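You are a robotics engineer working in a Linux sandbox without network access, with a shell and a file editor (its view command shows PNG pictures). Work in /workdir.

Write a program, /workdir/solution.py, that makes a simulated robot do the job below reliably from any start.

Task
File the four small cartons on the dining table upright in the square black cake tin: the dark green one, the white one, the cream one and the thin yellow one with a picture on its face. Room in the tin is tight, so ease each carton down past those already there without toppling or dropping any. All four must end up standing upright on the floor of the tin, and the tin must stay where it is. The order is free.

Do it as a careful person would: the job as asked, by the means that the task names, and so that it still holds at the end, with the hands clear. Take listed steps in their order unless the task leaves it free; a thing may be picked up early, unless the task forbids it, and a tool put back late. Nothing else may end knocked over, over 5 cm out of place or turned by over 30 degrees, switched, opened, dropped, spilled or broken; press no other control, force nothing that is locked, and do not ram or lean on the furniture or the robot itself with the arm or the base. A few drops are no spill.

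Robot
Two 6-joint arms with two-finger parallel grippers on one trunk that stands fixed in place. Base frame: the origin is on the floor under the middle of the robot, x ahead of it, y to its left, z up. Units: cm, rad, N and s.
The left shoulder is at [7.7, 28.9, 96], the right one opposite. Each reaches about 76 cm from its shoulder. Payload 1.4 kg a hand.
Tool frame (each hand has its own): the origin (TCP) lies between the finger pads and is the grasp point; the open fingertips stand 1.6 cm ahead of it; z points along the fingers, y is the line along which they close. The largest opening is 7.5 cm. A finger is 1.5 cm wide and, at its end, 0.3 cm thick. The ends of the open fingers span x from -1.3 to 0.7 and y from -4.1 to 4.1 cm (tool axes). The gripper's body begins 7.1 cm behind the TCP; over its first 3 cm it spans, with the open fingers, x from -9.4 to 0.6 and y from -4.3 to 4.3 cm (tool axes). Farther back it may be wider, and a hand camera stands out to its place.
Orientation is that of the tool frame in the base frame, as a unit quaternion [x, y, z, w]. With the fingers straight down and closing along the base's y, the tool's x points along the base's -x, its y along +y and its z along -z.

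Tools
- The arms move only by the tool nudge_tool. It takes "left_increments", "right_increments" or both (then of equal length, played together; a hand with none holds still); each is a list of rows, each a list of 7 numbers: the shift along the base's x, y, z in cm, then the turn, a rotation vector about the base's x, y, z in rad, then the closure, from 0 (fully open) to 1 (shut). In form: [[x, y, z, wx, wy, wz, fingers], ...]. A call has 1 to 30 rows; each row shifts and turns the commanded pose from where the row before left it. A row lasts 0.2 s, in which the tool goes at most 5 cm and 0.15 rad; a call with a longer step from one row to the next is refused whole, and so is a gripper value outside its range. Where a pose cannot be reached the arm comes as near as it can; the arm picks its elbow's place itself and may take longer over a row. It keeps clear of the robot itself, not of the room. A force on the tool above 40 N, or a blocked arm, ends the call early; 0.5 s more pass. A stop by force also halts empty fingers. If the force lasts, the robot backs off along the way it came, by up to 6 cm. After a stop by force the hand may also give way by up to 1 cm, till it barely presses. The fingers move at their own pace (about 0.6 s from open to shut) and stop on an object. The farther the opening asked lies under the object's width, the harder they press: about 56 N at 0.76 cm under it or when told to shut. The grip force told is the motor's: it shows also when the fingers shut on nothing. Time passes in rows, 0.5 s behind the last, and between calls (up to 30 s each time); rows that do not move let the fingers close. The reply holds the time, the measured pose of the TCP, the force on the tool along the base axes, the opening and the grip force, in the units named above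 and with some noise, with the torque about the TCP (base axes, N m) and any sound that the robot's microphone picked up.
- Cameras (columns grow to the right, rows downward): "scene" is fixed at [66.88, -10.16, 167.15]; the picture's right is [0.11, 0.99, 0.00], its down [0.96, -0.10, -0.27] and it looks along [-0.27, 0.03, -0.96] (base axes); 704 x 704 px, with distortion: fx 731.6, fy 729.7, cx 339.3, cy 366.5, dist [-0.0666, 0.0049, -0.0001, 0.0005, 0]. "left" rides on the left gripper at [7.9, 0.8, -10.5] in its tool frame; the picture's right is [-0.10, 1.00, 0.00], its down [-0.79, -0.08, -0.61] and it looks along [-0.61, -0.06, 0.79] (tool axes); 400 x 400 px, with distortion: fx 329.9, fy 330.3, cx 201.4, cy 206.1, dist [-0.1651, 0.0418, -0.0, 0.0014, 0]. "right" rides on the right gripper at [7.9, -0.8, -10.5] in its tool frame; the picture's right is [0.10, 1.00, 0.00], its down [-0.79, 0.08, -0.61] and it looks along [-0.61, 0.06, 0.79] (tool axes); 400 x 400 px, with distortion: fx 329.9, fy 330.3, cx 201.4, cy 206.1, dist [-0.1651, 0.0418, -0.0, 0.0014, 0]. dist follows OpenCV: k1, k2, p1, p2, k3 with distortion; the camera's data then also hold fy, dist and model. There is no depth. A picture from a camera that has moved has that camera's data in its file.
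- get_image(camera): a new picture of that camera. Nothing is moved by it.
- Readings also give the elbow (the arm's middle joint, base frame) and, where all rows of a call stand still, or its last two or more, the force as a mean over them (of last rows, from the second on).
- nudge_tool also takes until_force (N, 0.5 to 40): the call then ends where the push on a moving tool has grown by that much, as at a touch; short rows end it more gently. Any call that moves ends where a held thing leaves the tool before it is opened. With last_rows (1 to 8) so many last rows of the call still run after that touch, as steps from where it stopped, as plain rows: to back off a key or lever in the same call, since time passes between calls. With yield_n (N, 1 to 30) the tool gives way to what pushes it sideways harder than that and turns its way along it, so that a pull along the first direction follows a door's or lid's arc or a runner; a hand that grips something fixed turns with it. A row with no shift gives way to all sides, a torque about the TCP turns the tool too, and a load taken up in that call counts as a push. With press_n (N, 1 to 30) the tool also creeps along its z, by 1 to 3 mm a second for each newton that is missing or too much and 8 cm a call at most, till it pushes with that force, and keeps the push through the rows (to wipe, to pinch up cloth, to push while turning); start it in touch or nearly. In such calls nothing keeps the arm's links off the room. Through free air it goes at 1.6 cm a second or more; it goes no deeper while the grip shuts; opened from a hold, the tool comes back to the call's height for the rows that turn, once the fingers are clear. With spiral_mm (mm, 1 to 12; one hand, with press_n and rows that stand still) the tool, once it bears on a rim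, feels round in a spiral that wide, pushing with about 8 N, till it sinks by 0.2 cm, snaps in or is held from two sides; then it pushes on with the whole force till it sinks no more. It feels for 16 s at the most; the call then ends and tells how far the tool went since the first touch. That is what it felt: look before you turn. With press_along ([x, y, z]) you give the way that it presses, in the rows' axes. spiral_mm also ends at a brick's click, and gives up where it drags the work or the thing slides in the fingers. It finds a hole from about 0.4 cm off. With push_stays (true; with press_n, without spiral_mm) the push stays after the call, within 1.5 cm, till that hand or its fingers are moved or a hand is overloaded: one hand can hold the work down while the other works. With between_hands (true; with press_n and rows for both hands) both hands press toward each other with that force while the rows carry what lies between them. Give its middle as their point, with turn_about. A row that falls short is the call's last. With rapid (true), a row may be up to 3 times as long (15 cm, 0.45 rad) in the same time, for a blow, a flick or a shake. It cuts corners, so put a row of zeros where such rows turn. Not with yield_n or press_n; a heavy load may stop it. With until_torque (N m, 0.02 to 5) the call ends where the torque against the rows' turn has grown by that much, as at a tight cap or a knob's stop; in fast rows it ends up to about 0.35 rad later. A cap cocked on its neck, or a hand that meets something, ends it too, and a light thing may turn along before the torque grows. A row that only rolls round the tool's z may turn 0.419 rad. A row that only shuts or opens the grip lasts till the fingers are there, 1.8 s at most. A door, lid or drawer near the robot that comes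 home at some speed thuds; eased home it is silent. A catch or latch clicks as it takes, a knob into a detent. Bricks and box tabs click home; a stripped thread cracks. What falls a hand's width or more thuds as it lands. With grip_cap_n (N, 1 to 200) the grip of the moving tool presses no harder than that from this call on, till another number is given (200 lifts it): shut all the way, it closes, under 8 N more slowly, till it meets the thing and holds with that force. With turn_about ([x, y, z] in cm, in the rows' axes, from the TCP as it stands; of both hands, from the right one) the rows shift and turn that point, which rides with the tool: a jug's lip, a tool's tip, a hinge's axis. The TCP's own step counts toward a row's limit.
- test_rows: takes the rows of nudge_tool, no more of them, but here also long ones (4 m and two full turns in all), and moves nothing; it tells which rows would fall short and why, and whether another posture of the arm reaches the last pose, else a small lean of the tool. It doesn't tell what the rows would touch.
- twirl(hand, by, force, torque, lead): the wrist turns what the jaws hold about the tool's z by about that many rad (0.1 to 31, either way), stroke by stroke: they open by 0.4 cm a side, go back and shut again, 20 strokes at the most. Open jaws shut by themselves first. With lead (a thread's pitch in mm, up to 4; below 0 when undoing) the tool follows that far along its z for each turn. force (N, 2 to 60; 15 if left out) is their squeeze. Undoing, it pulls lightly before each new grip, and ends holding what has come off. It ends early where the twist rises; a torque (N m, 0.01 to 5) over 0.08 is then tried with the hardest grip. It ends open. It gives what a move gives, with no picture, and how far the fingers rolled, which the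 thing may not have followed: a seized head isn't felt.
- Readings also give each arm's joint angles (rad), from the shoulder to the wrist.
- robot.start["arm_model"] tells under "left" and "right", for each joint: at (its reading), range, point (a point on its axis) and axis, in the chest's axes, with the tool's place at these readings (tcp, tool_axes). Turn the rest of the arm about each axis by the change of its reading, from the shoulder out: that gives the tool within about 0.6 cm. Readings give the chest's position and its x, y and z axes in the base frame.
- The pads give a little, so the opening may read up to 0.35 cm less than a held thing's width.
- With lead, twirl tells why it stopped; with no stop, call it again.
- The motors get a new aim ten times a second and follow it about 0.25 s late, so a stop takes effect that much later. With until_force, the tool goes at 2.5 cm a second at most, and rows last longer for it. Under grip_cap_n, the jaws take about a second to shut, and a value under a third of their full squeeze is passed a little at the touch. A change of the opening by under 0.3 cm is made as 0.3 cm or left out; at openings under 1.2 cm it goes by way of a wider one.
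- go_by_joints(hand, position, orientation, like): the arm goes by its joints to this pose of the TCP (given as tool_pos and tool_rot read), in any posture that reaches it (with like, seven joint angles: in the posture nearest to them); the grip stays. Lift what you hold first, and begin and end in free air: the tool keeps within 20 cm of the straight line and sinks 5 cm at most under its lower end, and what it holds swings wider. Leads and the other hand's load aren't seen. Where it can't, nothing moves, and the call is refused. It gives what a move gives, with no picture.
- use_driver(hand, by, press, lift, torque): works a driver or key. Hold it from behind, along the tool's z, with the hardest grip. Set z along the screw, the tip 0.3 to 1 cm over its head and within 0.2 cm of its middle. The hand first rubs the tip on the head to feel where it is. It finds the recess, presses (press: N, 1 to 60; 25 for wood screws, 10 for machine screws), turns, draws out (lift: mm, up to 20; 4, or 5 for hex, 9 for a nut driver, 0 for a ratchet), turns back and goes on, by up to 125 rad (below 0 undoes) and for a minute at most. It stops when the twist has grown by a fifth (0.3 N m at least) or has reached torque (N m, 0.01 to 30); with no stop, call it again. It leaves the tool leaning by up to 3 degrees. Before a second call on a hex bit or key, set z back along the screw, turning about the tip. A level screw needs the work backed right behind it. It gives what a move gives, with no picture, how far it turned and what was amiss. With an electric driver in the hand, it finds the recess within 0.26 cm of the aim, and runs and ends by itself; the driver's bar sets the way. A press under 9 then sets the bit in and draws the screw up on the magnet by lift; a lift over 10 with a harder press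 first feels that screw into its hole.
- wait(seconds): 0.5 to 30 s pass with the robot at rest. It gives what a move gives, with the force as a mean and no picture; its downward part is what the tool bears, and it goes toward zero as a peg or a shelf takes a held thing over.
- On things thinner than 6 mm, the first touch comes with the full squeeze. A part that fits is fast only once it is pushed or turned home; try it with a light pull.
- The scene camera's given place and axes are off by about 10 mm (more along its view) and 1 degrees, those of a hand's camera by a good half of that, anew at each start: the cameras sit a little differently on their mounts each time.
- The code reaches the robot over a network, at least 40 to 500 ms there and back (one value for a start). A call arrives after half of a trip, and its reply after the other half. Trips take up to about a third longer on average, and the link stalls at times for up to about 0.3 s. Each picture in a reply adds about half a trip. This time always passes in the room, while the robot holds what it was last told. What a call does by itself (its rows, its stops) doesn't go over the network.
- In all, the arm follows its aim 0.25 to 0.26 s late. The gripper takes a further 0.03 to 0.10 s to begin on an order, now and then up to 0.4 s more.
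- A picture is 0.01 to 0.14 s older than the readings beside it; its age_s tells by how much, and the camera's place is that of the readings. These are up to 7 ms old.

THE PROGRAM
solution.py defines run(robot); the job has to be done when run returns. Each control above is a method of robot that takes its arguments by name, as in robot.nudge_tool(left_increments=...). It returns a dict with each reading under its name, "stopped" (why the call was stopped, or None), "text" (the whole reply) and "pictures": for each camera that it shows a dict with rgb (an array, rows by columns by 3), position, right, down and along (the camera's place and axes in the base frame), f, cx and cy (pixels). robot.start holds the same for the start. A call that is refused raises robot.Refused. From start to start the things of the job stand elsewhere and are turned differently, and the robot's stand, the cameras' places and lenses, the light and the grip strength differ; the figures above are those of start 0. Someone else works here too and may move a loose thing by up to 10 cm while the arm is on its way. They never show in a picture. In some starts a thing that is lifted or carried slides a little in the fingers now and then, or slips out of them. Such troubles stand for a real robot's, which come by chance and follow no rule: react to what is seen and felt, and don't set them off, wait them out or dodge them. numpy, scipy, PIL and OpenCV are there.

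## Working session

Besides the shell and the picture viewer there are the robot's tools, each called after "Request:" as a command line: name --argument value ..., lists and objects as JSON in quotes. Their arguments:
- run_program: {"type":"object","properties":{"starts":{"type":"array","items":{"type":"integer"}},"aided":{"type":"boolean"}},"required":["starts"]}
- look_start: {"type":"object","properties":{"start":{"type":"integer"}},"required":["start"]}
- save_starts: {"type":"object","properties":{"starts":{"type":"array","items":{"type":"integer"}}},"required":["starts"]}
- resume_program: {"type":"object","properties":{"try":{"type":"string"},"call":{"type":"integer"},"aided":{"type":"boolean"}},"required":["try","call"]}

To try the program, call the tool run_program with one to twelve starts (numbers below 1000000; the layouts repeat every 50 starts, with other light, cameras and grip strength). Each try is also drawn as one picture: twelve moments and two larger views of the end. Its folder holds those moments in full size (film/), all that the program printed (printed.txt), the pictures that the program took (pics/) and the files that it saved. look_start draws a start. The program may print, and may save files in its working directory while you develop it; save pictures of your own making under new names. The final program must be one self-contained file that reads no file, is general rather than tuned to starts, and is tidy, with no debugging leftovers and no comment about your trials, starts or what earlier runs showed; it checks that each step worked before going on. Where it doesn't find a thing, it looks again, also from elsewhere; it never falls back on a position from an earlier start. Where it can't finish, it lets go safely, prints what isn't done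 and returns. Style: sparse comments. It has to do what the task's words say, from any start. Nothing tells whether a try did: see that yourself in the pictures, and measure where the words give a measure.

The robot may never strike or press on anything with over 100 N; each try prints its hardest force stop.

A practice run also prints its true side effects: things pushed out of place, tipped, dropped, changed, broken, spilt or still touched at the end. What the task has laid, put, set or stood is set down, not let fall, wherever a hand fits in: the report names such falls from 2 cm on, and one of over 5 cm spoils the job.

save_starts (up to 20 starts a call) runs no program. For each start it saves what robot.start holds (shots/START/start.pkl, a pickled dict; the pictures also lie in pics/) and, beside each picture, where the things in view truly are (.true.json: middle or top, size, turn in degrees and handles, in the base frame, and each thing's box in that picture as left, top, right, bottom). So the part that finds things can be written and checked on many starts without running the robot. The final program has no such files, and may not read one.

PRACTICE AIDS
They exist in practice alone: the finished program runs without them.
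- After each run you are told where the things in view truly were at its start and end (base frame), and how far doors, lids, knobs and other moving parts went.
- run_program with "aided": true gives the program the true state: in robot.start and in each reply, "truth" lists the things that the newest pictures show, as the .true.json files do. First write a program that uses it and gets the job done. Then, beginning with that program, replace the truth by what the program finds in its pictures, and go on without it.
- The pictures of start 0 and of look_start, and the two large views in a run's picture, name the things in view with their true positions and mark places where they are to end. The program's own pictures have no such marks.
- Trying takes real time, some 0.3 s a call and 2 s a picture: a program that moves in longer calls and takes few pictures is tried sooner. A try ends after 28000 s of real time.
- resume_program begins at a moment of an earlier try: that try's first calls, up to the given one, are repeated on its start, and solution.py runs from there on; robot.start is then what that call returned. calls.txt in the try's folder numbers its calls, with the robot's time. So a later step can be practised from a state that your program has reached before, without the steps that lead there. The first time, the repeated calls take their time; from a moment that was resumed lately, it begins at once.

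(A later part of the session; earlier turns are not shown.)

```bash
cd /workdir; ls; ls runs | tail -20; wc -l dev/*.py; cat runs/007_start61/log.txt | head -150
```

```text
dev
pics
runs
shots
solution.py
start0
view
003_start0
004_start0
004_start11
004_start36
005_start50
006_start50
007_start51
007_start53
007_start58
007_start61
007_start66
007_start73
   93 dev/boot.py
   11 dev/build.py
    8 dev/cam.py
   36 dev/errm.py
   27 dev/explore_base.py
   19 dev/fing.py
   44 dev/fing2.py
   28 dev/kin.py
   68 dev/mkatlas.py
   12 dev/mont.py
    9 dev/old_geom_tail.py
   11 dev/p0_head.py
   90 dev/p1_geom.py
   62 dev/p1b_arm.py
   55 dev/p2_print.py
  142 dev/p3_vision.py
  101 dev/p3b_fit.py
  253 dev/p4_world.py
  257 dev/p5_plan.py
  308 dev/p6_exec.py
   48 dev/p9_dev.py
   27 dev/show.py
   19 dev/t_det.py
   22 dev/t_plan.py
   15 dev/t_world.py
   33 dev/tex.py
 1798 total
   route left up 0.0 to [ 30.    44.   102.96] (+1.0)
   route right up 0.0 to [ 30. -44. 102.] (+0.0)
  look scene #1 t=7 
   found tin 1.12 at [50.7 12.5 76.3] up [0. 0. 1.]
   found white 0.96 at [46.3 -5.1 81. ] up [ 0. -0.  1.]
   found green 0.95 at [ 59.2 -13.9  80.5] up [0. 0. 1.]
   found yellow 0.93 at [40.5  3.2 81. ] up [-0.  0.  1.]
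   found cream 0.77 at [ 66.2 -11.6  80.7] up [ 0. -0.  1.]
MOVE yellow left tilt 30 span 2.0 to [4.33 4.5  5.4 ] cost 12.4
   route left up 0.0 to [34.58  7.65 94.35] (+0.0)
   loose tin [-3.08 -1.74  0.86 -0.04 -0.03 -0.07] flip False q 0.26 -> 0.79
   loose yellow [ 0.35 -3.2   0.02  0.    0.   -0.07] flip False q 0.16 -> 0.76
  look left #2 t=18 f78/124(0.0,0) w76/62(2.1,4) t71/351(0.6,2) c-1/60(0.0,0)! y83/138(0.1,1)
     true: werr [ 2.4  2.8 -0.8] yaw 5 tilt 0 cerr [ 3.   4.4 -0.8] yaw 5 tilt 0 yerr [ 0.6 -0.7 -0.8] yaw 1 tilt 0
   loose tin [ 2.48  1.84 -0.01  0.   -0.    0.09] flip False q 0.48 -> 0.68
   loose yellow [-0.51  3.16 -0.04  0.    0.    0.07] flip False q 0.08 -> 0.90
  look scene #3 t=18 g88/127(0.0,0) w89/114(0.0,0) c84/104(0.0,0) t73/147(0.1,0) y0/0(0.0,0)!
     true: gerr [ 0.3 -0.  -0.8] yaw -0 tilt 0 werr [ 0.3  0.1 -0.8] yaw -0 tilt 0 cerr [ 0.3 -0.  -0.8] yaw 0 tilt 0
   route left up 0.0 to [40.96 11.59 93.62] (+0.0)
   loose tin [-2.12 -0.95  0.44  0.    0.   -0.08] flip False q 0.54 -> 0.75
   loose white [-0.51  3.59  0.07 -0.    0.   -0.08] flip False q -0.06 -> 0.80
  look left #4 t=22 f88/124(0.0,0) t68/394(1.1,1) g-2/55(0.1,0)! w79/131(0.1,0) c-1/31(0.3,0)! y28/163(0.9,4)!
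     true: gerr [ 3.2  3.9 -1.3] yaw 5 tilt 0 werr [ 0.6 -0.2 -1.2] yaw 1 tilt 0 cerr [ 3.   4.5 -1.2] yaw 5 tilt 0 yerr [ 1.7  2.4 -1.3] yaw 5 tilt 0
   loose white [ 0.17 -3.28 -0.01 -0.    0.    0.01] flip False q 0.12 -> 0.90
  look scene #5 t=22 g88/127(0.0,0) c81/104(0.0,0) y92/103(0.1,0) t53/161(1.7,4) w89/114(0.0,0)
     true: gerr [ 2.7  2.5 -1.3] yaw 1 tilt 0 werr [ 2.6  2.5 -1.2] yaw 1 tilt 0 cerr [ 2.7  2.6 -1.2] yaw 1 tilt 0 yerr [ 2.5  2.4 -1.3] yaw 1 tilt 0
MOVE yellow left tilt 32 span 2.0 to [ 6.5 -4.5  5.4] cost 11.9
   route left up 0.0 to [41.26  2.99 91.3 ] (+7.5)
   settle 0 [ 0.23  0.14  0.   -0.18  0.94 -0.5 ]
  look left #6 t=29 f78/124(0.0,0) t91/139(0.3,0) g23/70(0.3,1)! w5/89(0.2,0)! c7/112(0.1,0)! y12/173(0.2,0)!
     true: gerr [ 2.6  2.5 -1.3] yaw 1 tilt 0 werr [ 2.5  2.4 -1.2] yaw 1 tilt 0 cerr [ 2.6  2.6 -1.2] yaw 1 tilt 0 yerr [ 2.4  2.4 -1.3] yaw 1 tilt 0
Setback: the yellow carton isn't where it was
   route left up 0.0 to [ 30.    44.   103.05] (+1.1)
   loose tin [ 2.9   0.02 -0.2   0.    0.   -0.01] flip False q 0.45 -> 0.82
  look scene #7 t=36 g88/127(0.0,0) w89/114(0.0,0) c81/104(0.0,0) t84/300(0.2,0)
     true: gerr [ 0.9  0.2 -1.1] yaw 1 tilt 0 werr [ 0.7  0.1 -1.1] yaw 1 tilt 0 cerr [ 0.9  0.3 -1.1] yaw 1 tilt 0
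   found yellow 0.96 at [41.3  3.  81. ] up [0. 0. 1.]
MOVE yellow left tilt 31 span 2.0 to [4.5  2.17 5.4 ] cost 11.6
   route left up 0.0 to [41.29  2.97 92.73] (+8.9)
   settle 2 [ 0.06 -0.18  0.   -0.3  -0.11 -0.14]
   loose tin [-2.88 -0.19  0.07 -0.    0.    0.  ] flip False q 0.42 -> 0.85
  look left #8 t=48 f78/124(0.0,0) t92/146(0.0,0) g20/66(0.3,0)! w16/105(0.6,1)! c9/112(0.1,0)! y13/165(0.4,0)!
     true: gerr [ 2.5  2.5 -1.1] yaw 0 tilt 0 werr [ 2.3  2.5 -1.1] yaw 1 tilt 0 cerr [ 2.5  2.6 -1.1] yaw 1 tilt 0 yerr [ 2.2  2.4 -1.1] yaw 1 tilt 0
Setback: the yellow carton isn't where it was
   route left up 0.0 to [ 30.    44.   103.48] (+1.5)
   loose tin [ 2.93  0.14 -0.14  0.    0.   -0.01] flip False q 0.45 -> 0.84
  look scene #9 t=56 g88/126(0.0,0) w90/114(0.0,0) c81/104(0.0,0) t87/299(0.2,1)
     true: gerr [ 0.7  0.  -1. ] yaw 0 tilt 0 werr [ 0.5  0.1 -1. ] yaw 1 tilt 0 cerr [ 0.7  0.1 -1. ] yaw 1 tilt 0
   found yellow 0.96 at [41.3  3.  81. ] up [0. 0. 1.]
MOVE yellow left tilt 31 span 2.0 to [4.5  2.17 5.4 ] cost 11.6
   route left up 0.5 to [41.28  2.97 92.94] (+9.1)
   settle 1 [ 0.23 -0.17  0.4  -0.46 -0.41  0.03]
   loose tin [-2.95 -0.05  0.1  -0.    0.   -0.01] flip False q 0.42 -> 0.88
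   loose yellow [-0.28 -3.58  0.03  0.   -0.    0.01] flip False q 0.09 -> 0.64
  look left #10 t=67 f78/125(0.0,0) t94/151(0.1,0) g22/63(0.3,0)! w11/110(0.0,0)! c15/111(0.7,1)! y69/179(0.0,0)
     true: gerr [ 3.   2.4 -1.1] yaw 1 tilt 0 werr [ 2.7  2.2 -1. ] yaw 1 tilt 0 cerr [ 3.   2.5 -1. ] yaw 2 tilt 0 yerr [ 0.7 -1.  -1. ] yaw 2 tilt 0
   loose tin [ 2.93 -0.86 -0.05  0.    0.    0.  ] flip False q 0.24 -> 0.75
  look scene #11 t=67 g88/125(0.0,0) c85/104(0.0,0) w88/86(0.0,0) t61/150(0.8,5) y-1/48(0.0,0)!
     true: gerr [ 2.2  0.5 -1.1] yaw 6 tilt 0 werr [ 1.2 -0.6 -1. ] yaw 6 tilt 0 cerr [ 2.1  1.2 -1. ] yaw 6 tilt 0 yerr [-1.5 -4.2 -1. ] yaw 7 tilt 0
Setback: the yellow carton has been moved
   route left up 1.3 to [ 30.    44.   103.12] (+1.1)
   loose tin [-0.66  0.5  -0.14  0.01  0.01  0.09] flip False q 0.56 -> 0.89
   loose yellow [ 0.34  3.55 -0.02  0.   -0.   -0.01] flip False q 0.06 -> 0.92
  look scene #12 t=77 g88/125(0.0,0) w89/114(0.0,0) c81/104(0.0,0) t91/297(0.1,0) y90/107(0.0,0)
     true: gerr [ 0.6 -0.  -0.9] yaw 0 tilt 0 werr [ 0.4  0.  -0.9] yaw 0 tilt 0 cerr [ 0.6  0.  -0.9] yaw 1 tilt 0 yerr [ 0.3 -0.  -0.9] yaw 0 tilt 0
MOVE yellow left tilt 31 span 2.0 to [ 4.33 -4.5   5.4 ] cost 17.0
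   route left up 0.0 to [41.28  2.92 92.76] (+8.9)
   settle 1 [ 0.2  -0.08  0.52 -0.23 -0.41  0.1 ]
   loose tin [-3.01 -0.17  0.04 -0.   -0.01 -0.01] flip False q 0.34 -> 0.76
   loose yellow [-0.21 -3.5   0.07  0.   -0.   -0.  ] flip False q 0.11 -> 0.68
  look left #13 t=88 f79/125(0.0,0) t94/150(0.1,0) g24/62(0.4,1)! w11/110(0.1,0)! c14/111(0.6,1)! y78/172(0.1,1)
     true: gerr [ 2.9  2.3 -1. ] yaw 1 tilt 0 werr [ 2.6  2.2 -0.9] yaw 1 tilt 0 cerr [ 2.9  2.5 -0.9] yaw 2 tilt 0 yerr [ 0.6 -0.9 -0.9] yaw 1 tilt 0
   loose tin [ 2.93 -0.79 -0.05  0.    0.    0.01] flip False q 0.23 -> 0.76
  look scene #14 t=88 g88/125(0.0,0) c85/104(0.0,0) w88/88(0.0,0) t60/150(0.8,4) y-2/48(0.1,0)!
     true: gerr [ 1.9  0.4 -1. ] yaw 5 tilt 0 werr [ 1.  -0.6 -0.9] yaw 5 tilt 0 cerr [ 1.8  1.  -0.9] yaw 6 tilt 0 yerr [-1.6 -4.  -0.9] yaw 5 tilt 0
Setback: the yellow carton has been moved
   route left up 1.3 to [ 30.    44.   103.12] (+1.1)
   loose tin [-0.64  0.49 -0.1   0.01  0.    0.08] flip False q 0.62 -> 0.89
   loose yellow [ 0.36  3.45 -0.04  0.   -0.   -0.01] flip False q 0.07 -> 0.92
  look scene #15 t=97 g88/125(0.0,0) w90/114(0.0,0) c81/104(0.0,0) t92/297(0.1,0) y92/100(0.0,0)
     true: gerr [ 0.5 -0.1 -0.8] yaw 0 tilt 0 werr [ 0.3 -0.  -0.8] yaw 0 tilt 0 cerr [ 0.6 -0.1 -0.8] yaw 1 tilt 0 yerr [ 0.3 -0.  -0.8] yaw 0 tilt 0
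MOVE yellow left tilt 31 span 2.0 to [ 4.33 -4.5   5.4 ] cost 17.0
   route left up 0.0 to [41.27  2.86 92.81] (+8.9)
   settle 2 [-0.14 -0.02  0.    0.15  0.29 -0.22]
   loose tin [-3.11  0.05  0.09 -0.   -0.   -0.02] flip False q 0.33 -> 0.77
   loose white [-0.58  3.7   0.1   0.    0.   -0.02] flip False q 0.09 -> 0.66
   loose yellow [-0.43 -3.49  0.07  0.   -0.   -0.01] flip False q 0.12 -> 0.78
  look left #16 t=109 f81/125(0.0,0) t93/147(0.1,0) g22/61(0.3,0)! w56/177(0.1,0) c18/112(0.7,1)! y83/188(0.1,0)
     true: gerr [ 3.2  2.3 -0.9] yaw 1 tilt 0 werr [ 0.9 -1.  -0.8] yaw -0 tilt 0 cerr [ 3.2  2.5 -0.9] yaw 2 tilt 0 yerr [ 0.8 -0.9 -0.8] yaw 1 tilt 0
   loose tin [ 3.05 -0.18 -0.02  0.    0.    0.01] flip False q 0.19 -> 0.71
   loose white [ 0.6  -3.65  0.   -0.    0.    0.02] flip False q 0.07 -> 0.90
  look scene #17 t=109 g88/124(0.0,0) c85/104(0.0,0) t70/153(0.1,1) w88/88(0.0,0) y-5/40(0.0,0)!
     true: gerr [ 1.1  0.2 -0.9] yaw 2 tilt 0 werr [ 0.7 -0.1 -0.8] yaw 2 tilt 0 cerr [ 1.1  0.4 -0.9] yaw 2 tilt 0 yerr [-1.4 -3.2 -0.8] yaw 1 tilt 0
Setback: the yellow carton has been moved
   route left up 2.8 to [ 30.    44.   102.74] (+0.7)
   loose yellow [ 0.44  3.48 -0.06 -0.    0.    0.01] flip False q 0.06 -> 0.92
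  look scene #18 t=119 g88/124(0.0,0) t91/296(0.1,1) w89/114(0.0,0) c81/104(0.0,0) y93/100(0.0,0)
     true: gerr [ 0.8  0.  -0.9] yaw 1 tilt 0 werr [ 0.5 -0.  -0.8] yaw 1 tilt 0 cerr [ 0.8  0.1 -0.9] yaw 1 tilt 0 yerr [ 0.4 -0.1 -0.8] yaw 1 tilt 0
MOVE yellow left tilt 31 span 2.0 to [6.5 0.  5.4] cost 17.0
   route left up 0.0 to [41.27  2.84 92.84] (+8.9)
   settle 1 [ 0.3  -0.3   0.48 -0.55 -0.68 -0.03]
   loose tin [-2.98  0.16  0.05 -0.    0.   -0.01] flip False q 0.36 -> 0.78
   loose cream [-1.35  3.27  0.11 -0.    0.    0.02] flip False q 0.19 -> 0.62
   loose yellow [-0.55 -3.36  0.11  0.   -0.   -0.01] flip False q 0.12 -> 0.85
  look left #19 t=129 f79/125(0.0,0) t93/145(0.1,0) g22/63(0.4,0)! w16/122(0.4,0)! c72/73(0.6,2) y86/162(0.1,0)
     true: gerr [ 3.3  2.1 -1. ] yaw 1 tilt 0 werr [ 2.9  2.  -0.8] yaw 1 tilt 0 cerr [ 2.4 -1.3 -0.8] yaw 1 tilt 0 yerr [ 0.8 -0.9 -0.8] yaw 1 tilt 0
   loose tin [ 2.94 -0.29 -0.02  0.    0.    0.01] flip False q 0.19 -> 0.69
   loose cream [ 1.82 -3.19  0.01 -0.    0.    0.02] flip False q 0.16 -> 0.88
  look scene #20 t=129 g88/123(0.0,0) w88/85(0.0,0) t62/147(0.6,4) c85/104(0.0,0) y5/49(0.0,0)!
     true: gerr [ 1.9  0.5 -1. ] yaw 4 tilt 0 werr [ 1.1 -0.3 -0.8] yaw 4 tilt 0 cerr [ 1.8  1.1 -0.8] yaw 5 tilt 0 yerr [-1.5 -3.5 -0.8] yaw 4 tilt 0
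Setback: the yellow carton has been moved
   route left up 1.3 to [ 30.    44.   103.12] (+1.1)
   loose tin [-0.26  0.42 -0.06  0.    0.    0.07] flip False q 0.69 -> 0.90
   loose yellow [ 0.55  3.33 -0.06 -0.    0.    0.01] flip False q 0.17 -> 0.93
  look scene #21 t=139 g88/123(0.0,0) w89/114(0.0,0) c81/104(0.0,0) t92/298(0.1,0) y93/100(0.0,0)
     true: gerr [ 0.6 -0.1 -0.9] yaw 0 tilt 0 werr [ 0.3 -0.  -0.7] yaw 0 tilt 0 cerr [ 0.6 -0.1 -0.7] yaw 1 tilt 0 yerr [ 0.3 -0.  -0.7] yaw 0 tilt 0
MOVE yellow left tilt 30 span 2.0 to [4.5  2.17 5.4 ] cost 11.4
   route left up 0.0 to [41.24  2.83 92.9 ] (+8.9)
   settle 2 [-0.01 -0.02  0.    0.06  0.14 -0.16]
   loose tin [-3.09  0.04  0.07 -0.   -0.   -0.02] flip False q 0.34 -> 0.78
   loose white [-0.5   3.64  0.08  0.    0.   -0.02] flip False q 0.10 -> 0.65
   loose cream [-1.25  3.4   0.08 -0.    0.    0.02] flip False q 0.17 -> 0.68
   loose yellow [-0.5  -3.44  0.08  0.   -0.   -0.01] flip False q 0.13 -> 0.85
  look left #22 t=150 f80/125(0.0,0) t94/149(0.1,0) g27/60(0.4,0)! w55/184(0.0,0) c74/66(0.5,2) y85/182(0.0,0)
     true: gerr [ 3.3  2.2 -0.9] yaw 1 tilt 0 werr [ 0.9 -1.  -0.7] yaw 0 tilt 0 cerr [ 2.2 -1.2 -0.7] yaw 1 tilt 0 yerr [ 0.8 -1.  -0.8] yaw 1 tilt 0
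   loose tin [ 3.03 -0.22 -0.02  0.   -0.    0.01] flip False q 0.24 -> 0.76
   loose white [ 0.47 -3.57  0.   -0.    0.    0.02] flip False q 0.05 -> 0.90
   loose cream [ 1.7  -3.34  0.01  0.    0.    0.02] flip False q 0.17 -> 0.88
  look scene #23 t=150 g88/123(0.0,0) t71/153(0.1,0) w88/89(0.0,0) c84/104(0.1,0) y-0/43(0.0,0)!
     true: gerr [ 0.9  0.1 -1. ] yaw 1 tilt 0 werr [ 0.6 -0.1 -0.7] yaw 1 tilt 0 cerr [ 0.9  0.2 -0.7] yaw 2 tilt 0 yerr [-1.5 -3.  -0.8] yaw 0 tilt 0
Setback: the yellow carton has been moved
   route left up 2.8 to [ 30.    44.   102.74] (+0.7)
   loose yellow [ 0.47  3.44 -0.07 -0.    0.    0.01] flip False q 0.08 -> 0.93
  look scene #24 t=161 g88/123(0.0,0) t91/296(0.1,1) w89/113(0.0,0) c81/104(0.0,0) y93/100(0.0,0)
     true: gerr [ 0.7 -0.  -0.9] yaw 1 tilt 0 werr [ 0.4 -0.  -0.7] yaw 1 tilt 0 cerr [ 0.7  0.1 -0.7] yaw 1 tilt 0 yerr [ 0.4 -0.  -0.8] yaw 0 tilt 0
MOVE yellow left tilt 30 span 2.0 to [4.5  2.17 5.4 ] cost 11.4
   route left up 0.0 to [41.24  2.83 92.92] (+8.9)
   settle 1 [ 0.21 -0.25  0.48 -0.47 -0.53 -0.16]
   loose tin [-3.06  0.44 -0.   -0.    0.   -0.02] flip False q 0.36 -> 0.79
   loose cream [-0.71  3.49  0.08 -0.    0.   -0.  ] flip False q 0.16 -> 0.74
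   loose yellow [-0.7  -3.37  0.08 -0.   -0.   -0.01] flip False q 0.11 -> 0.84
  look left #25 t=170 f79/125(0.0,0) t93/142(0.0,0) g24/63(0.4,0)! w18/119(0.5,0)! c76/69(0.1,1) y84/165(0.0,0)
     true: gerr [ 3.5  2.1 -0.9] yaw 2 tilt 0 werr [ 3.1  1.9 -0.7] yaw 2 tilt 0 cerr [ 1.6 -0.7 -0.6] yaw 1 tilt 0 yerr [ 0.8 -1.  -0.7] yaw 1 tilt 0
   loose tin [ 3.03 -0.39 -0.01  0.   -0.    0.02] flip False q 0.16 -> 0.67
   loose cream [ 0.84 -3.47  0.01  0.    0.    0.02] flip False q 0.20 -> 0.88
  look scene #26 t=170 g88/122(0.0,0) w88/86(0.0,0) t60/148(0.4,3) c85/104(0.0,0) y4/49(0.0,0)!
     true: gerr [ 1.7  0.3 -0.9] yaw 3 tilt 0 werr [ 0.9 -0.2 -0.7] yaw 3 tilt 0 cerr [ 1.5  0.8 -0.6] yaw 4 tilt 0 yerr [-1.6 -3.3 -0.7] yaw 3 tilt 0
Setback: the yellow carton has been moved
   route left up 1.3 to [ 30.    44.   103.12] (+1.1)
   loose yellow [ 0.66  3.36 -0.07  0.    0.    0.01] flip False q 0.19 -> 0.93
```

```bash
cd /workdir/dev; cat p0_head.py p1_geom.py p1b_arm.py p3_vision.py
```

```text
"""Files four cartons upright in a cake tin. Lengths are in cm, poses are 4 x 4 matrices."""
import base64
import collections
import functools
import itertools
import zlib

import cv2
import numpy as np
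from scipy.spatial import ConvexHull
from scipy.spatial.transform import Rotation, Slerp
TABLE = 76.0
TIN_HALF, TIN_INNER, TIN_FLAT, TIN_RIM, TIN_FLOOR = 10.1, 9.1, 8.4, 4.6, 0.4
CARTONS = {  # width, thickness, height
    "green": (7.0, 3.5, 9.0),
    "white": (6.0, 3.5, 10.0),
    "cream": (7.0, 3.0, 9.5),
    "yellow": (6.0, 2.0, 10.0),
}
HALF = {name: np.array(size) / 2 for name, size in CARTONS.items()}
HANDS = {"left": -1, "right": 1}
OPEN = 7.5
UP = np.array([0.0, 0.0, 1.0])


# ---------------------------------------------------------------- geometry

def frame(position, rotation=np.eye(3)):
    position, rotation = np.asarray(position, float), np.asarray(rotation, float)
    pose = np.zeros(np.broadcast_shapes(position.shape[:-1], rotation.shape[:-2]) + (4, 4))
    pose[..., :3, :3], pose[..., :3, 3], pose[..., 3, 3] = rotation, position, 1
    return pose


def inverse(pose):
    rotation = np.swapaxes(pose[..., :3, :3], -1, -2)
    return frame(-(rotation @ pose[..., :3, 3:])[..., 0], rotation)


def carry(pose, points):
    return points @ np.swapaxes(pose[..., :3, :3], -1, -2) + pose[..., None, :3, 3]


def turn(vector):
    return cv2.Rodrigues(np.asarray(vector, float))[0]


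def turn_vector(rotation):
    return Rotation.from_matrix(rotation).as_rotvec()


def spin(axis, angle):
    angle = np.asarray(angle, float)
    i, j = (axis + 1) % 3, (axis + 2) % 3
    rotation = np.zeros(angle.shape + (3, 3))
    rotation[..., axis, axis] = 1
    rotation[..., i, i] = rotation[..., j, j] = np.cos(angle)
    rotation[..., j, i], rotation[..., i, j] = np.sin(angle), -np.sin(angle)
    return rotation


def moved(pose, change):
    """The pose shifted along and turned about its own axes."""
    return pose @ frame(change[:3], turn(change[3:]))


def twists(pose):
    """The motion, about the outer origin, that each of the six small changes of a pose makes."""
    rotation = pose[:3, :3]
    return np.block([[rotation, np.cross(pose[:3, 3], rotation.T).T], [np.zeros((3, 3)), rotation]])


def nudged(pose, change):
    """The pose shifted along and turned about the outer axes."""
    return frame(pose[:3, 3] + change[:3], turn(change[3:]) @ pose[:3, :3])


def difference(pose, reference):
    return np.r_[pose[:3, 3] - reference[:3, 3], turn_vector(pose[:3, :3] @ reference[:3, :3].T)]


def unit(vectors):
    return vectors / (np.linalg.norm(vectors, axis=-1, keepdims=True) + 1e-12)


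def corners(low, high):
    return np.array(list(itertools.product(*zip(low, high))), float)


def solid(points):
    """Bounding planes (outward normal, offset) of the convex hull of the points."""
    return np.unique(ConvexHull(points).equations.round(5), axis=0)


def blocked(points, eye, planes):
    """Which lines of sight from the eye to the points pass through the solid."""
    near, far = planes[:, :3] @ eye + planes[:, 3], points @ planes[:, :3].T + planes[:, 3]
    crossing = near / np.where(near == far, 1e-9, near - far)
    enter = np.where(near > 0, np.where(far < 0, crossing, 2), 0).max(1)
    leave = np.where((near <= 0) & (far > 0), crossing, 1).min(1)
    return enter < leave
# ---------------------------------------------------------------- the robot's build

UPPER_ARM, FOREARM, BEND = 26.4, np.hypot(24.5, 6.0), np.arctan2(6.0, 24.5)
JOINT_LOW = np.array([-2.583, -1.536, BEND + 0.05, -1.536, 0.035, -2.059])
JOINT_HIGH = np.array([3.019, 2.059, 3.054, 1.536, 3.107, 2.059])
FINGER_OUTLINE = np.array([(-4.45, 0, -4), (-2.8, 0, -1.5), (-1.86, 0, 0), (-1.11, 0, 0.9), (-0.44, 0, 1.6),
                           (0.65, 0, 1.6), (0.65, 0.26, 1.6), (0.7, 0.41, 0.6), (0.75, 0.51, -0.4),
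                           (0.83, 0.9, -2), (0.96, 1.83, -4.5)])


def arm_chain(hand, q):
    """A point on each joint's axis, these axes, and the tool's pose."""
    side = HANDS[hand]
    links = (((6, -30 * side, 96), 2, side, 0), ((2, 0, 0), 1, 1, 0), ((0, 0, UPPER_ARM), 1, 1, np.pi / 2),
             ((24.5, 0, 6), 1, 1, 0), ((7.4, 0, 0), 2, -side, np.pi / 2), ((0, 0, 0), 0, side, 0))
    pose, points, axes = np.eye(4), [], []
    for angle, (offset, axis, sense, zero) in zip(q, links):
        pose = pose @ frame(offset, spin(axis, sense * (angle - zero)))
        points.append(pose[:3, 3])
        axes.append(sense * pose[:3, axis])
    return np.array(points), np.array(axes), pose @ frame((16.63, 0, -4.4), spin(1, np.pi / 2))


def arm_joints(hand, poses):
    """Joint angles for tool poses, and the reach that is left to spare."""
    side, x, y, z = HANDS[hand], *np.moveaxis(poses[..., :3, :3], -1, 0)
    wrist = poses[..., :3, 3] - 16.63 * z - 4.4 * x - (6, -30 * side, 96)
    yaw = np.arctan2(wrist[..., 1], wrist[..., 0])
    ahead, aside, down = np.moveaxis((z[..., None, :] @ spin(2, yaw))[..., 0, :] * (1, 1, -1), -1, 0)
    pitch = np.arctan2(down, ahead)
    normal = (spin(2, yaw) @ spin(1, pitch))[..., 2]
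    roll = np.arctan2((y * normal).sum(-1), -(x * normal).sum(-1))
    out = np.hypot(wrist[..., 0], wrist[..., 1]) - 2 - 7.4 * np.cos(pitch)
    rise = wrist[..., 2] + 7.4 * np.sin(pitch)
    bend = np.arccos(np.clip((out ** 2 + rise ** 2 - UPPER_ARM ** 2 - FOREARM ** 2) / (2 * UPPER_ARM * FOREARM), -1, 1))
    shoulder = np.arctan2(out, rise) - np.arctan2(FOREARM * np.sin(bend), UPPER_ARM + FOREARM * np.cos(bend))
    q = np.stack([side * yaw, shoulder, bend + BEND, pitch - shoulder - bend - BEND + np.pi / 2,
                  np.pi / 2 - side * np.arcsin(np.clip(aside, -1, 1)), side * roll], -1)
    return q, UPPER_ARM + FOREARM - np.hypot(out, rise)


def pointing(position, heading, tilt):
    """A tool pose that closes level, with the fingers tilted from straight down toward the heading."""
    return frame(position, spin(2, heading) @ spin(1, np.pi - np.asarray(tilt)))


def gripper_solids(width):
    """The two fingers and the rack they run on, as corner points in the tool frame."""
    sections = ((1.8, -0.7, 0.8, 0.45), (-5.6, -6.8, 1.1, 2.4))
    finger = np.array([(x, width / 2 + y, z) for z, back, front, thick in sections
                       for x in (back, front) for y in (0.1, thick)])
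    return [finger, finger * (1, -1, 1), corners((-9.4, -8, -10), (1.1, 8, -5.9))]


def arm_spheres(hand, q):
    """Centres and radii of spheres that cover the whole arm as a camera sees it."""
    points, _, tool = arm_chain(hand, q)
    links = np.vstack([np.linspace(a, b, 5) for a, b in zip(points[1:4], points[2:5])])
    gripper = np.array([(-4.4, 0, -11, 6), (-4, 4, -7, 5), (-4, -4, -7, 5), (-1, 4, -1, 3), (-1, -4, -1, 3),
                        (4, 0, -12, 2.5), (9, 0, -12, 2.5)])
    return np.vstack([np.column_stack([links, np.full(len(links), 5.5)]),
                      np.column_stack([carry(tool, gripper[:, :3]), gripper[:, 3]])])
# ---------------------------------------------------------------- pictures and edge models

OPPONENT = np.array([[0.33, 0.34, 0.33], [0.5, -0.5, 0.0], [0.25, 0.25, -0.5]], np.float32)


def sample(image, pixels):
    shape = pixels.shape[:-1] + image.shape[2:]
    if not pixels.size:
        return np.zeros(shape, np.float32)
    flat = pixels.reshape(-1, pixels.shape[-2], 2).astype(np.float32)
    return cv2.remap(image, flat, None, cv2.INTER_LINEAR).reshape(shape)


def edge_field(image, valid, blur):
    """Colour slopes along x and y, their noise floor, and the contrast-free field of edges and slopes."""
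    smooth = cv2.GaussianBlur(image, (0, 0), blur)
    gx, gy = (cv2.Sobel(smooth, -1, dx, 1 - dx) * valid[..., None] / 8 for dx in (1, 0))
    xx, yy, xy = (gx * gx).sum(2), (gy * gy).sum(2), (gx * gy).sum(2)
    floor = 2 * np.sqrt(np.median((xx + yy)[valid > 0])) + 0.5 / blur
    power = xx + yy + np.float32(floor ** 2)
    field = np.dstack([(xx - yy) / power, 2 * xy / power, gx[..., 0] / power ** 0.5, gy[..., 0] / power ** 0.5])
    return gx, gy, floor, field


def field_weights(normals, signed):
    nx, ny = normals.T
    weights = [(nx * nx - ny * ny) * ~signed, 2 * nx * ny * ~signed, nx * signed, ny * signed]
    return np.column_stack(weights).astype(np.float32)


def camera_pose(picture):
    axes = np.column_stack([picture["right"], picture["down"], picture["along"]])
    return frame(picture["position"], Rotation.from_matrix(axes).as_matrix())


class View:
    """An undistorted picture with its edge fields."""

    def __init__(self, picture, source="scene"):
        self.source, self.key = source, (source, "mount") if source in HANDS else source
        rows, columns = picture["rgb"].shape[:2]
        pad = 16
        self.f, self.centre = picture["f"], np.array([picture["cx"], picture["cy"]]) + pad
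        lens = np.array([[self.f, 0, picture["cx"]], [0, picture.get("fy", self.f), picture["cy"]], [0, 0, 1]])
        ideal = np.array([[self.f, 0, self.centre[0]], [0, self.f, self.centre[1]], [0, 0, 1]])
        u, v = cv2.initUndistortRectifyMap(lens, np.array(picture.get("dist", [0] * 5), float), None, ideal,
                                           (columns + 2 * pad, rows + 2 * pad), cv2.CV_32FC1)
        colours = picture["rgb"].astype(np.float32) @ OPPONENT.T
        self.image = cv2.remap(colours, u, v, cv2.INTER_CUBIC, borderMode=cv2.BORDER_REPLICATE)
        self.valid = ((u > 2) & (u < columns - 3) & (v > 2) & (v < rows - 3)).astype(np.float32)
        self.nominal = camera_pose(picture)  # DEV
        self.scales = {}

    def project(self, points):
        return self.f * points[..., :2] / np.maximum(points[..., 2:], 0.5) + self.centre

    def edges(self, blur):
        if blur not in self.scales:
            self.scales[blur] = edge_field(self.image, self.valid, blur)
        return self.scales[blur]


# An edge is a row: point, direction, and 1 where it is known to be darker on its right (seen from the camera).

def line(start, end, eye, step, signed=0):
    """Edge rows along a segment, about `step` radians apart as seen from the eye."""
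    count = int(np.linalg.norm(unit(start - eye) - unit(end - eye)) / step) + 1
    points = start + np.outer((np.arange(count) + 0.5) / count, end - start)
    return np.column_stack([points, np.tile(np.r_[unit(end - start), signed], (count, 1))])


def carton_edges(name, eye, f, blur):
    half, rows = HALF[name], []
    for axis in range(3):
        i, j = (axis + 1) % 3, (axis + 2) % 3
        for a, b in itertools.product((-1, 1), repeat=2):
            if a * eye[i] > half[i] or b * eye[j] > half[j]:
                ends = np.zeros((2, 3))
                ends[:, i], ends[:, j], ends[:, axis] = a * half[i], b * half[j], np.array([-0.94, 0.94]) * half[axis]
                rows.append(line(*ends, eye, (2 + 1.5 * blur) / f))
    marks = print_edges(name)
    sight = eye - marks[:, :3]
    facing = (unit(sight) * marks[:, 7:10]).sum(1)
    slant = facing / np.linalg.norm(np.cross(unit(sight), marks[:, 3:6]), axis=1)
    size = marks[:, 10] * f * slant / np.linalg.norm(sight, axis=1) / np.hypot(blur, 0.7)
    rows.append(marks[(facing > 0.2) & (size > 0.7) & ((size < 1.4) | (marks[:, 10] < 0.1)), :7])
    return np.vstack(rows)


def tin_ring(half, radius, height, eye, step):
    angles = np.linspace(0, np.pi / 2, 5)
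    quarter = radius * np.column_stack([np.cos(angles), np.sin(angles), 0 * angles])
    quarter += (half - radius, half - radius, height)
    ring = np.vstack([quarter @ spin(2, k * np.pi / 2).T for k in range(4)])
    edges = np.vstack([line(b, a, eye, step, 1) for a, b in zip(ring, np.roll(ring, -1, 0))])
    outward = np.cross(UP, edges[:, 3:6])
    nearness = ((eye - edges[:, :3]) * outward).sum(1) / max(eye[2] - height, 0.1)
    return edges, outward, nearness


def tin_edges(eye, f, blur):
    """The outer and inner edge of the rim, and the outline of the rounded foot."""
    step = (2 + 1.5 * blur) / f
    outer, _, nearness = tin_ring(10.04, 2.47, 4.4, eye, step)
    outer[:, 6] = nearness < 0.2
    inner, _, nearness = tin_ring(9.2, 1.65, 4.46, eye, step)
    inner[:, 6] = nearness < 0
    foot, outward, nearness = tin_ring(9.19, 1.9, 0.78, eye, step)
    foot[:, :3] += 0.75 * (unit(np.cross(eye - foot[:, :3], foot[:, 3:6])) - outward)
    for rim in (outer, inner):
        rim[:, 6] *= unit(eye - rim[:, :3])[:, 2] > 0.65  # seen at a slant, the rim may shine
    return np.vstack([outer, foot[nearness > 0.3]] + [inner] * (blur < 3))


def behind_tin(points, eye):
    """Which points the tin's walls hide; points and eye are in the tin's frame."""
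    share = (TIN_RIM - points[:, 2]) / np.maximum(eye[2] - points[:, 2], 1e-6)
    at_rim = points + share[:, None] * (eye - points)
    inside = np.abs(points[:, :2]).max(1) < TIN_HALF
    walls = solid(corners((-TIN_HALF, -TIN_HALF, 0), (TIN_HALF, TIN_HALF, TIN_RIM + 0.1)))
    return np.where(inside, (share > 0) & (np.abs(at_rim[:, :2]).max(1) > TIN_INNER), blocked(points, eye, walls))


def agreement(view, blur, pixels, normals, signed):
    """How well the picture bears out each edge, from -1 to 1."""
    return np.einsum("...nk,nk->...n", sample(view.edges(blur)[3], pixels), field_weights(normals, signed))


def edge_offsets(view, blur, pixels, normals, signed, reach):
    """Distance along each normal to the likeliest edge in the picture, and its weight."""
    steps = np.linspace(-2.5 * reach, 2.5 * reach, 21)
    along = pixels + steps[:, None, None] * normals
    gx, gy, floor, _ = view.edges(blur)
    slope = sample(gx, along) * normals[:, :1] + sample(gy, along) * normals[:, 1:]
    strength = np.where(signed, slope[..., 0], np.linalg.norm(slope, axis=-1))
    before, at, after = strength[:-2], strength[1:-1], strength[2:]
    trust = np.clip(agreement(view, blur, along[1:-1], normals, signed), 0, 1) * ((at > before) & (at >= after))
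    liking = trust * (np.maximum(at, 0) / floor) ** 0.3 * np.exp(-0.5 * (steps[1:-1, None] / (1.3 * reach)) ** 2)
    best = liking.argmax(0), np.arange(len(pixels))
    bend = np.minimum(before[best] - 2 * at[best] + after[best], -1e-6)
    shift = np.clip(0.5 * (before[best] - after[best]) / bend, -0.5, 0.5)
    return steps[1:-1][best[0]] + shift * (steps[1] - steps[0]), trust[best]
```

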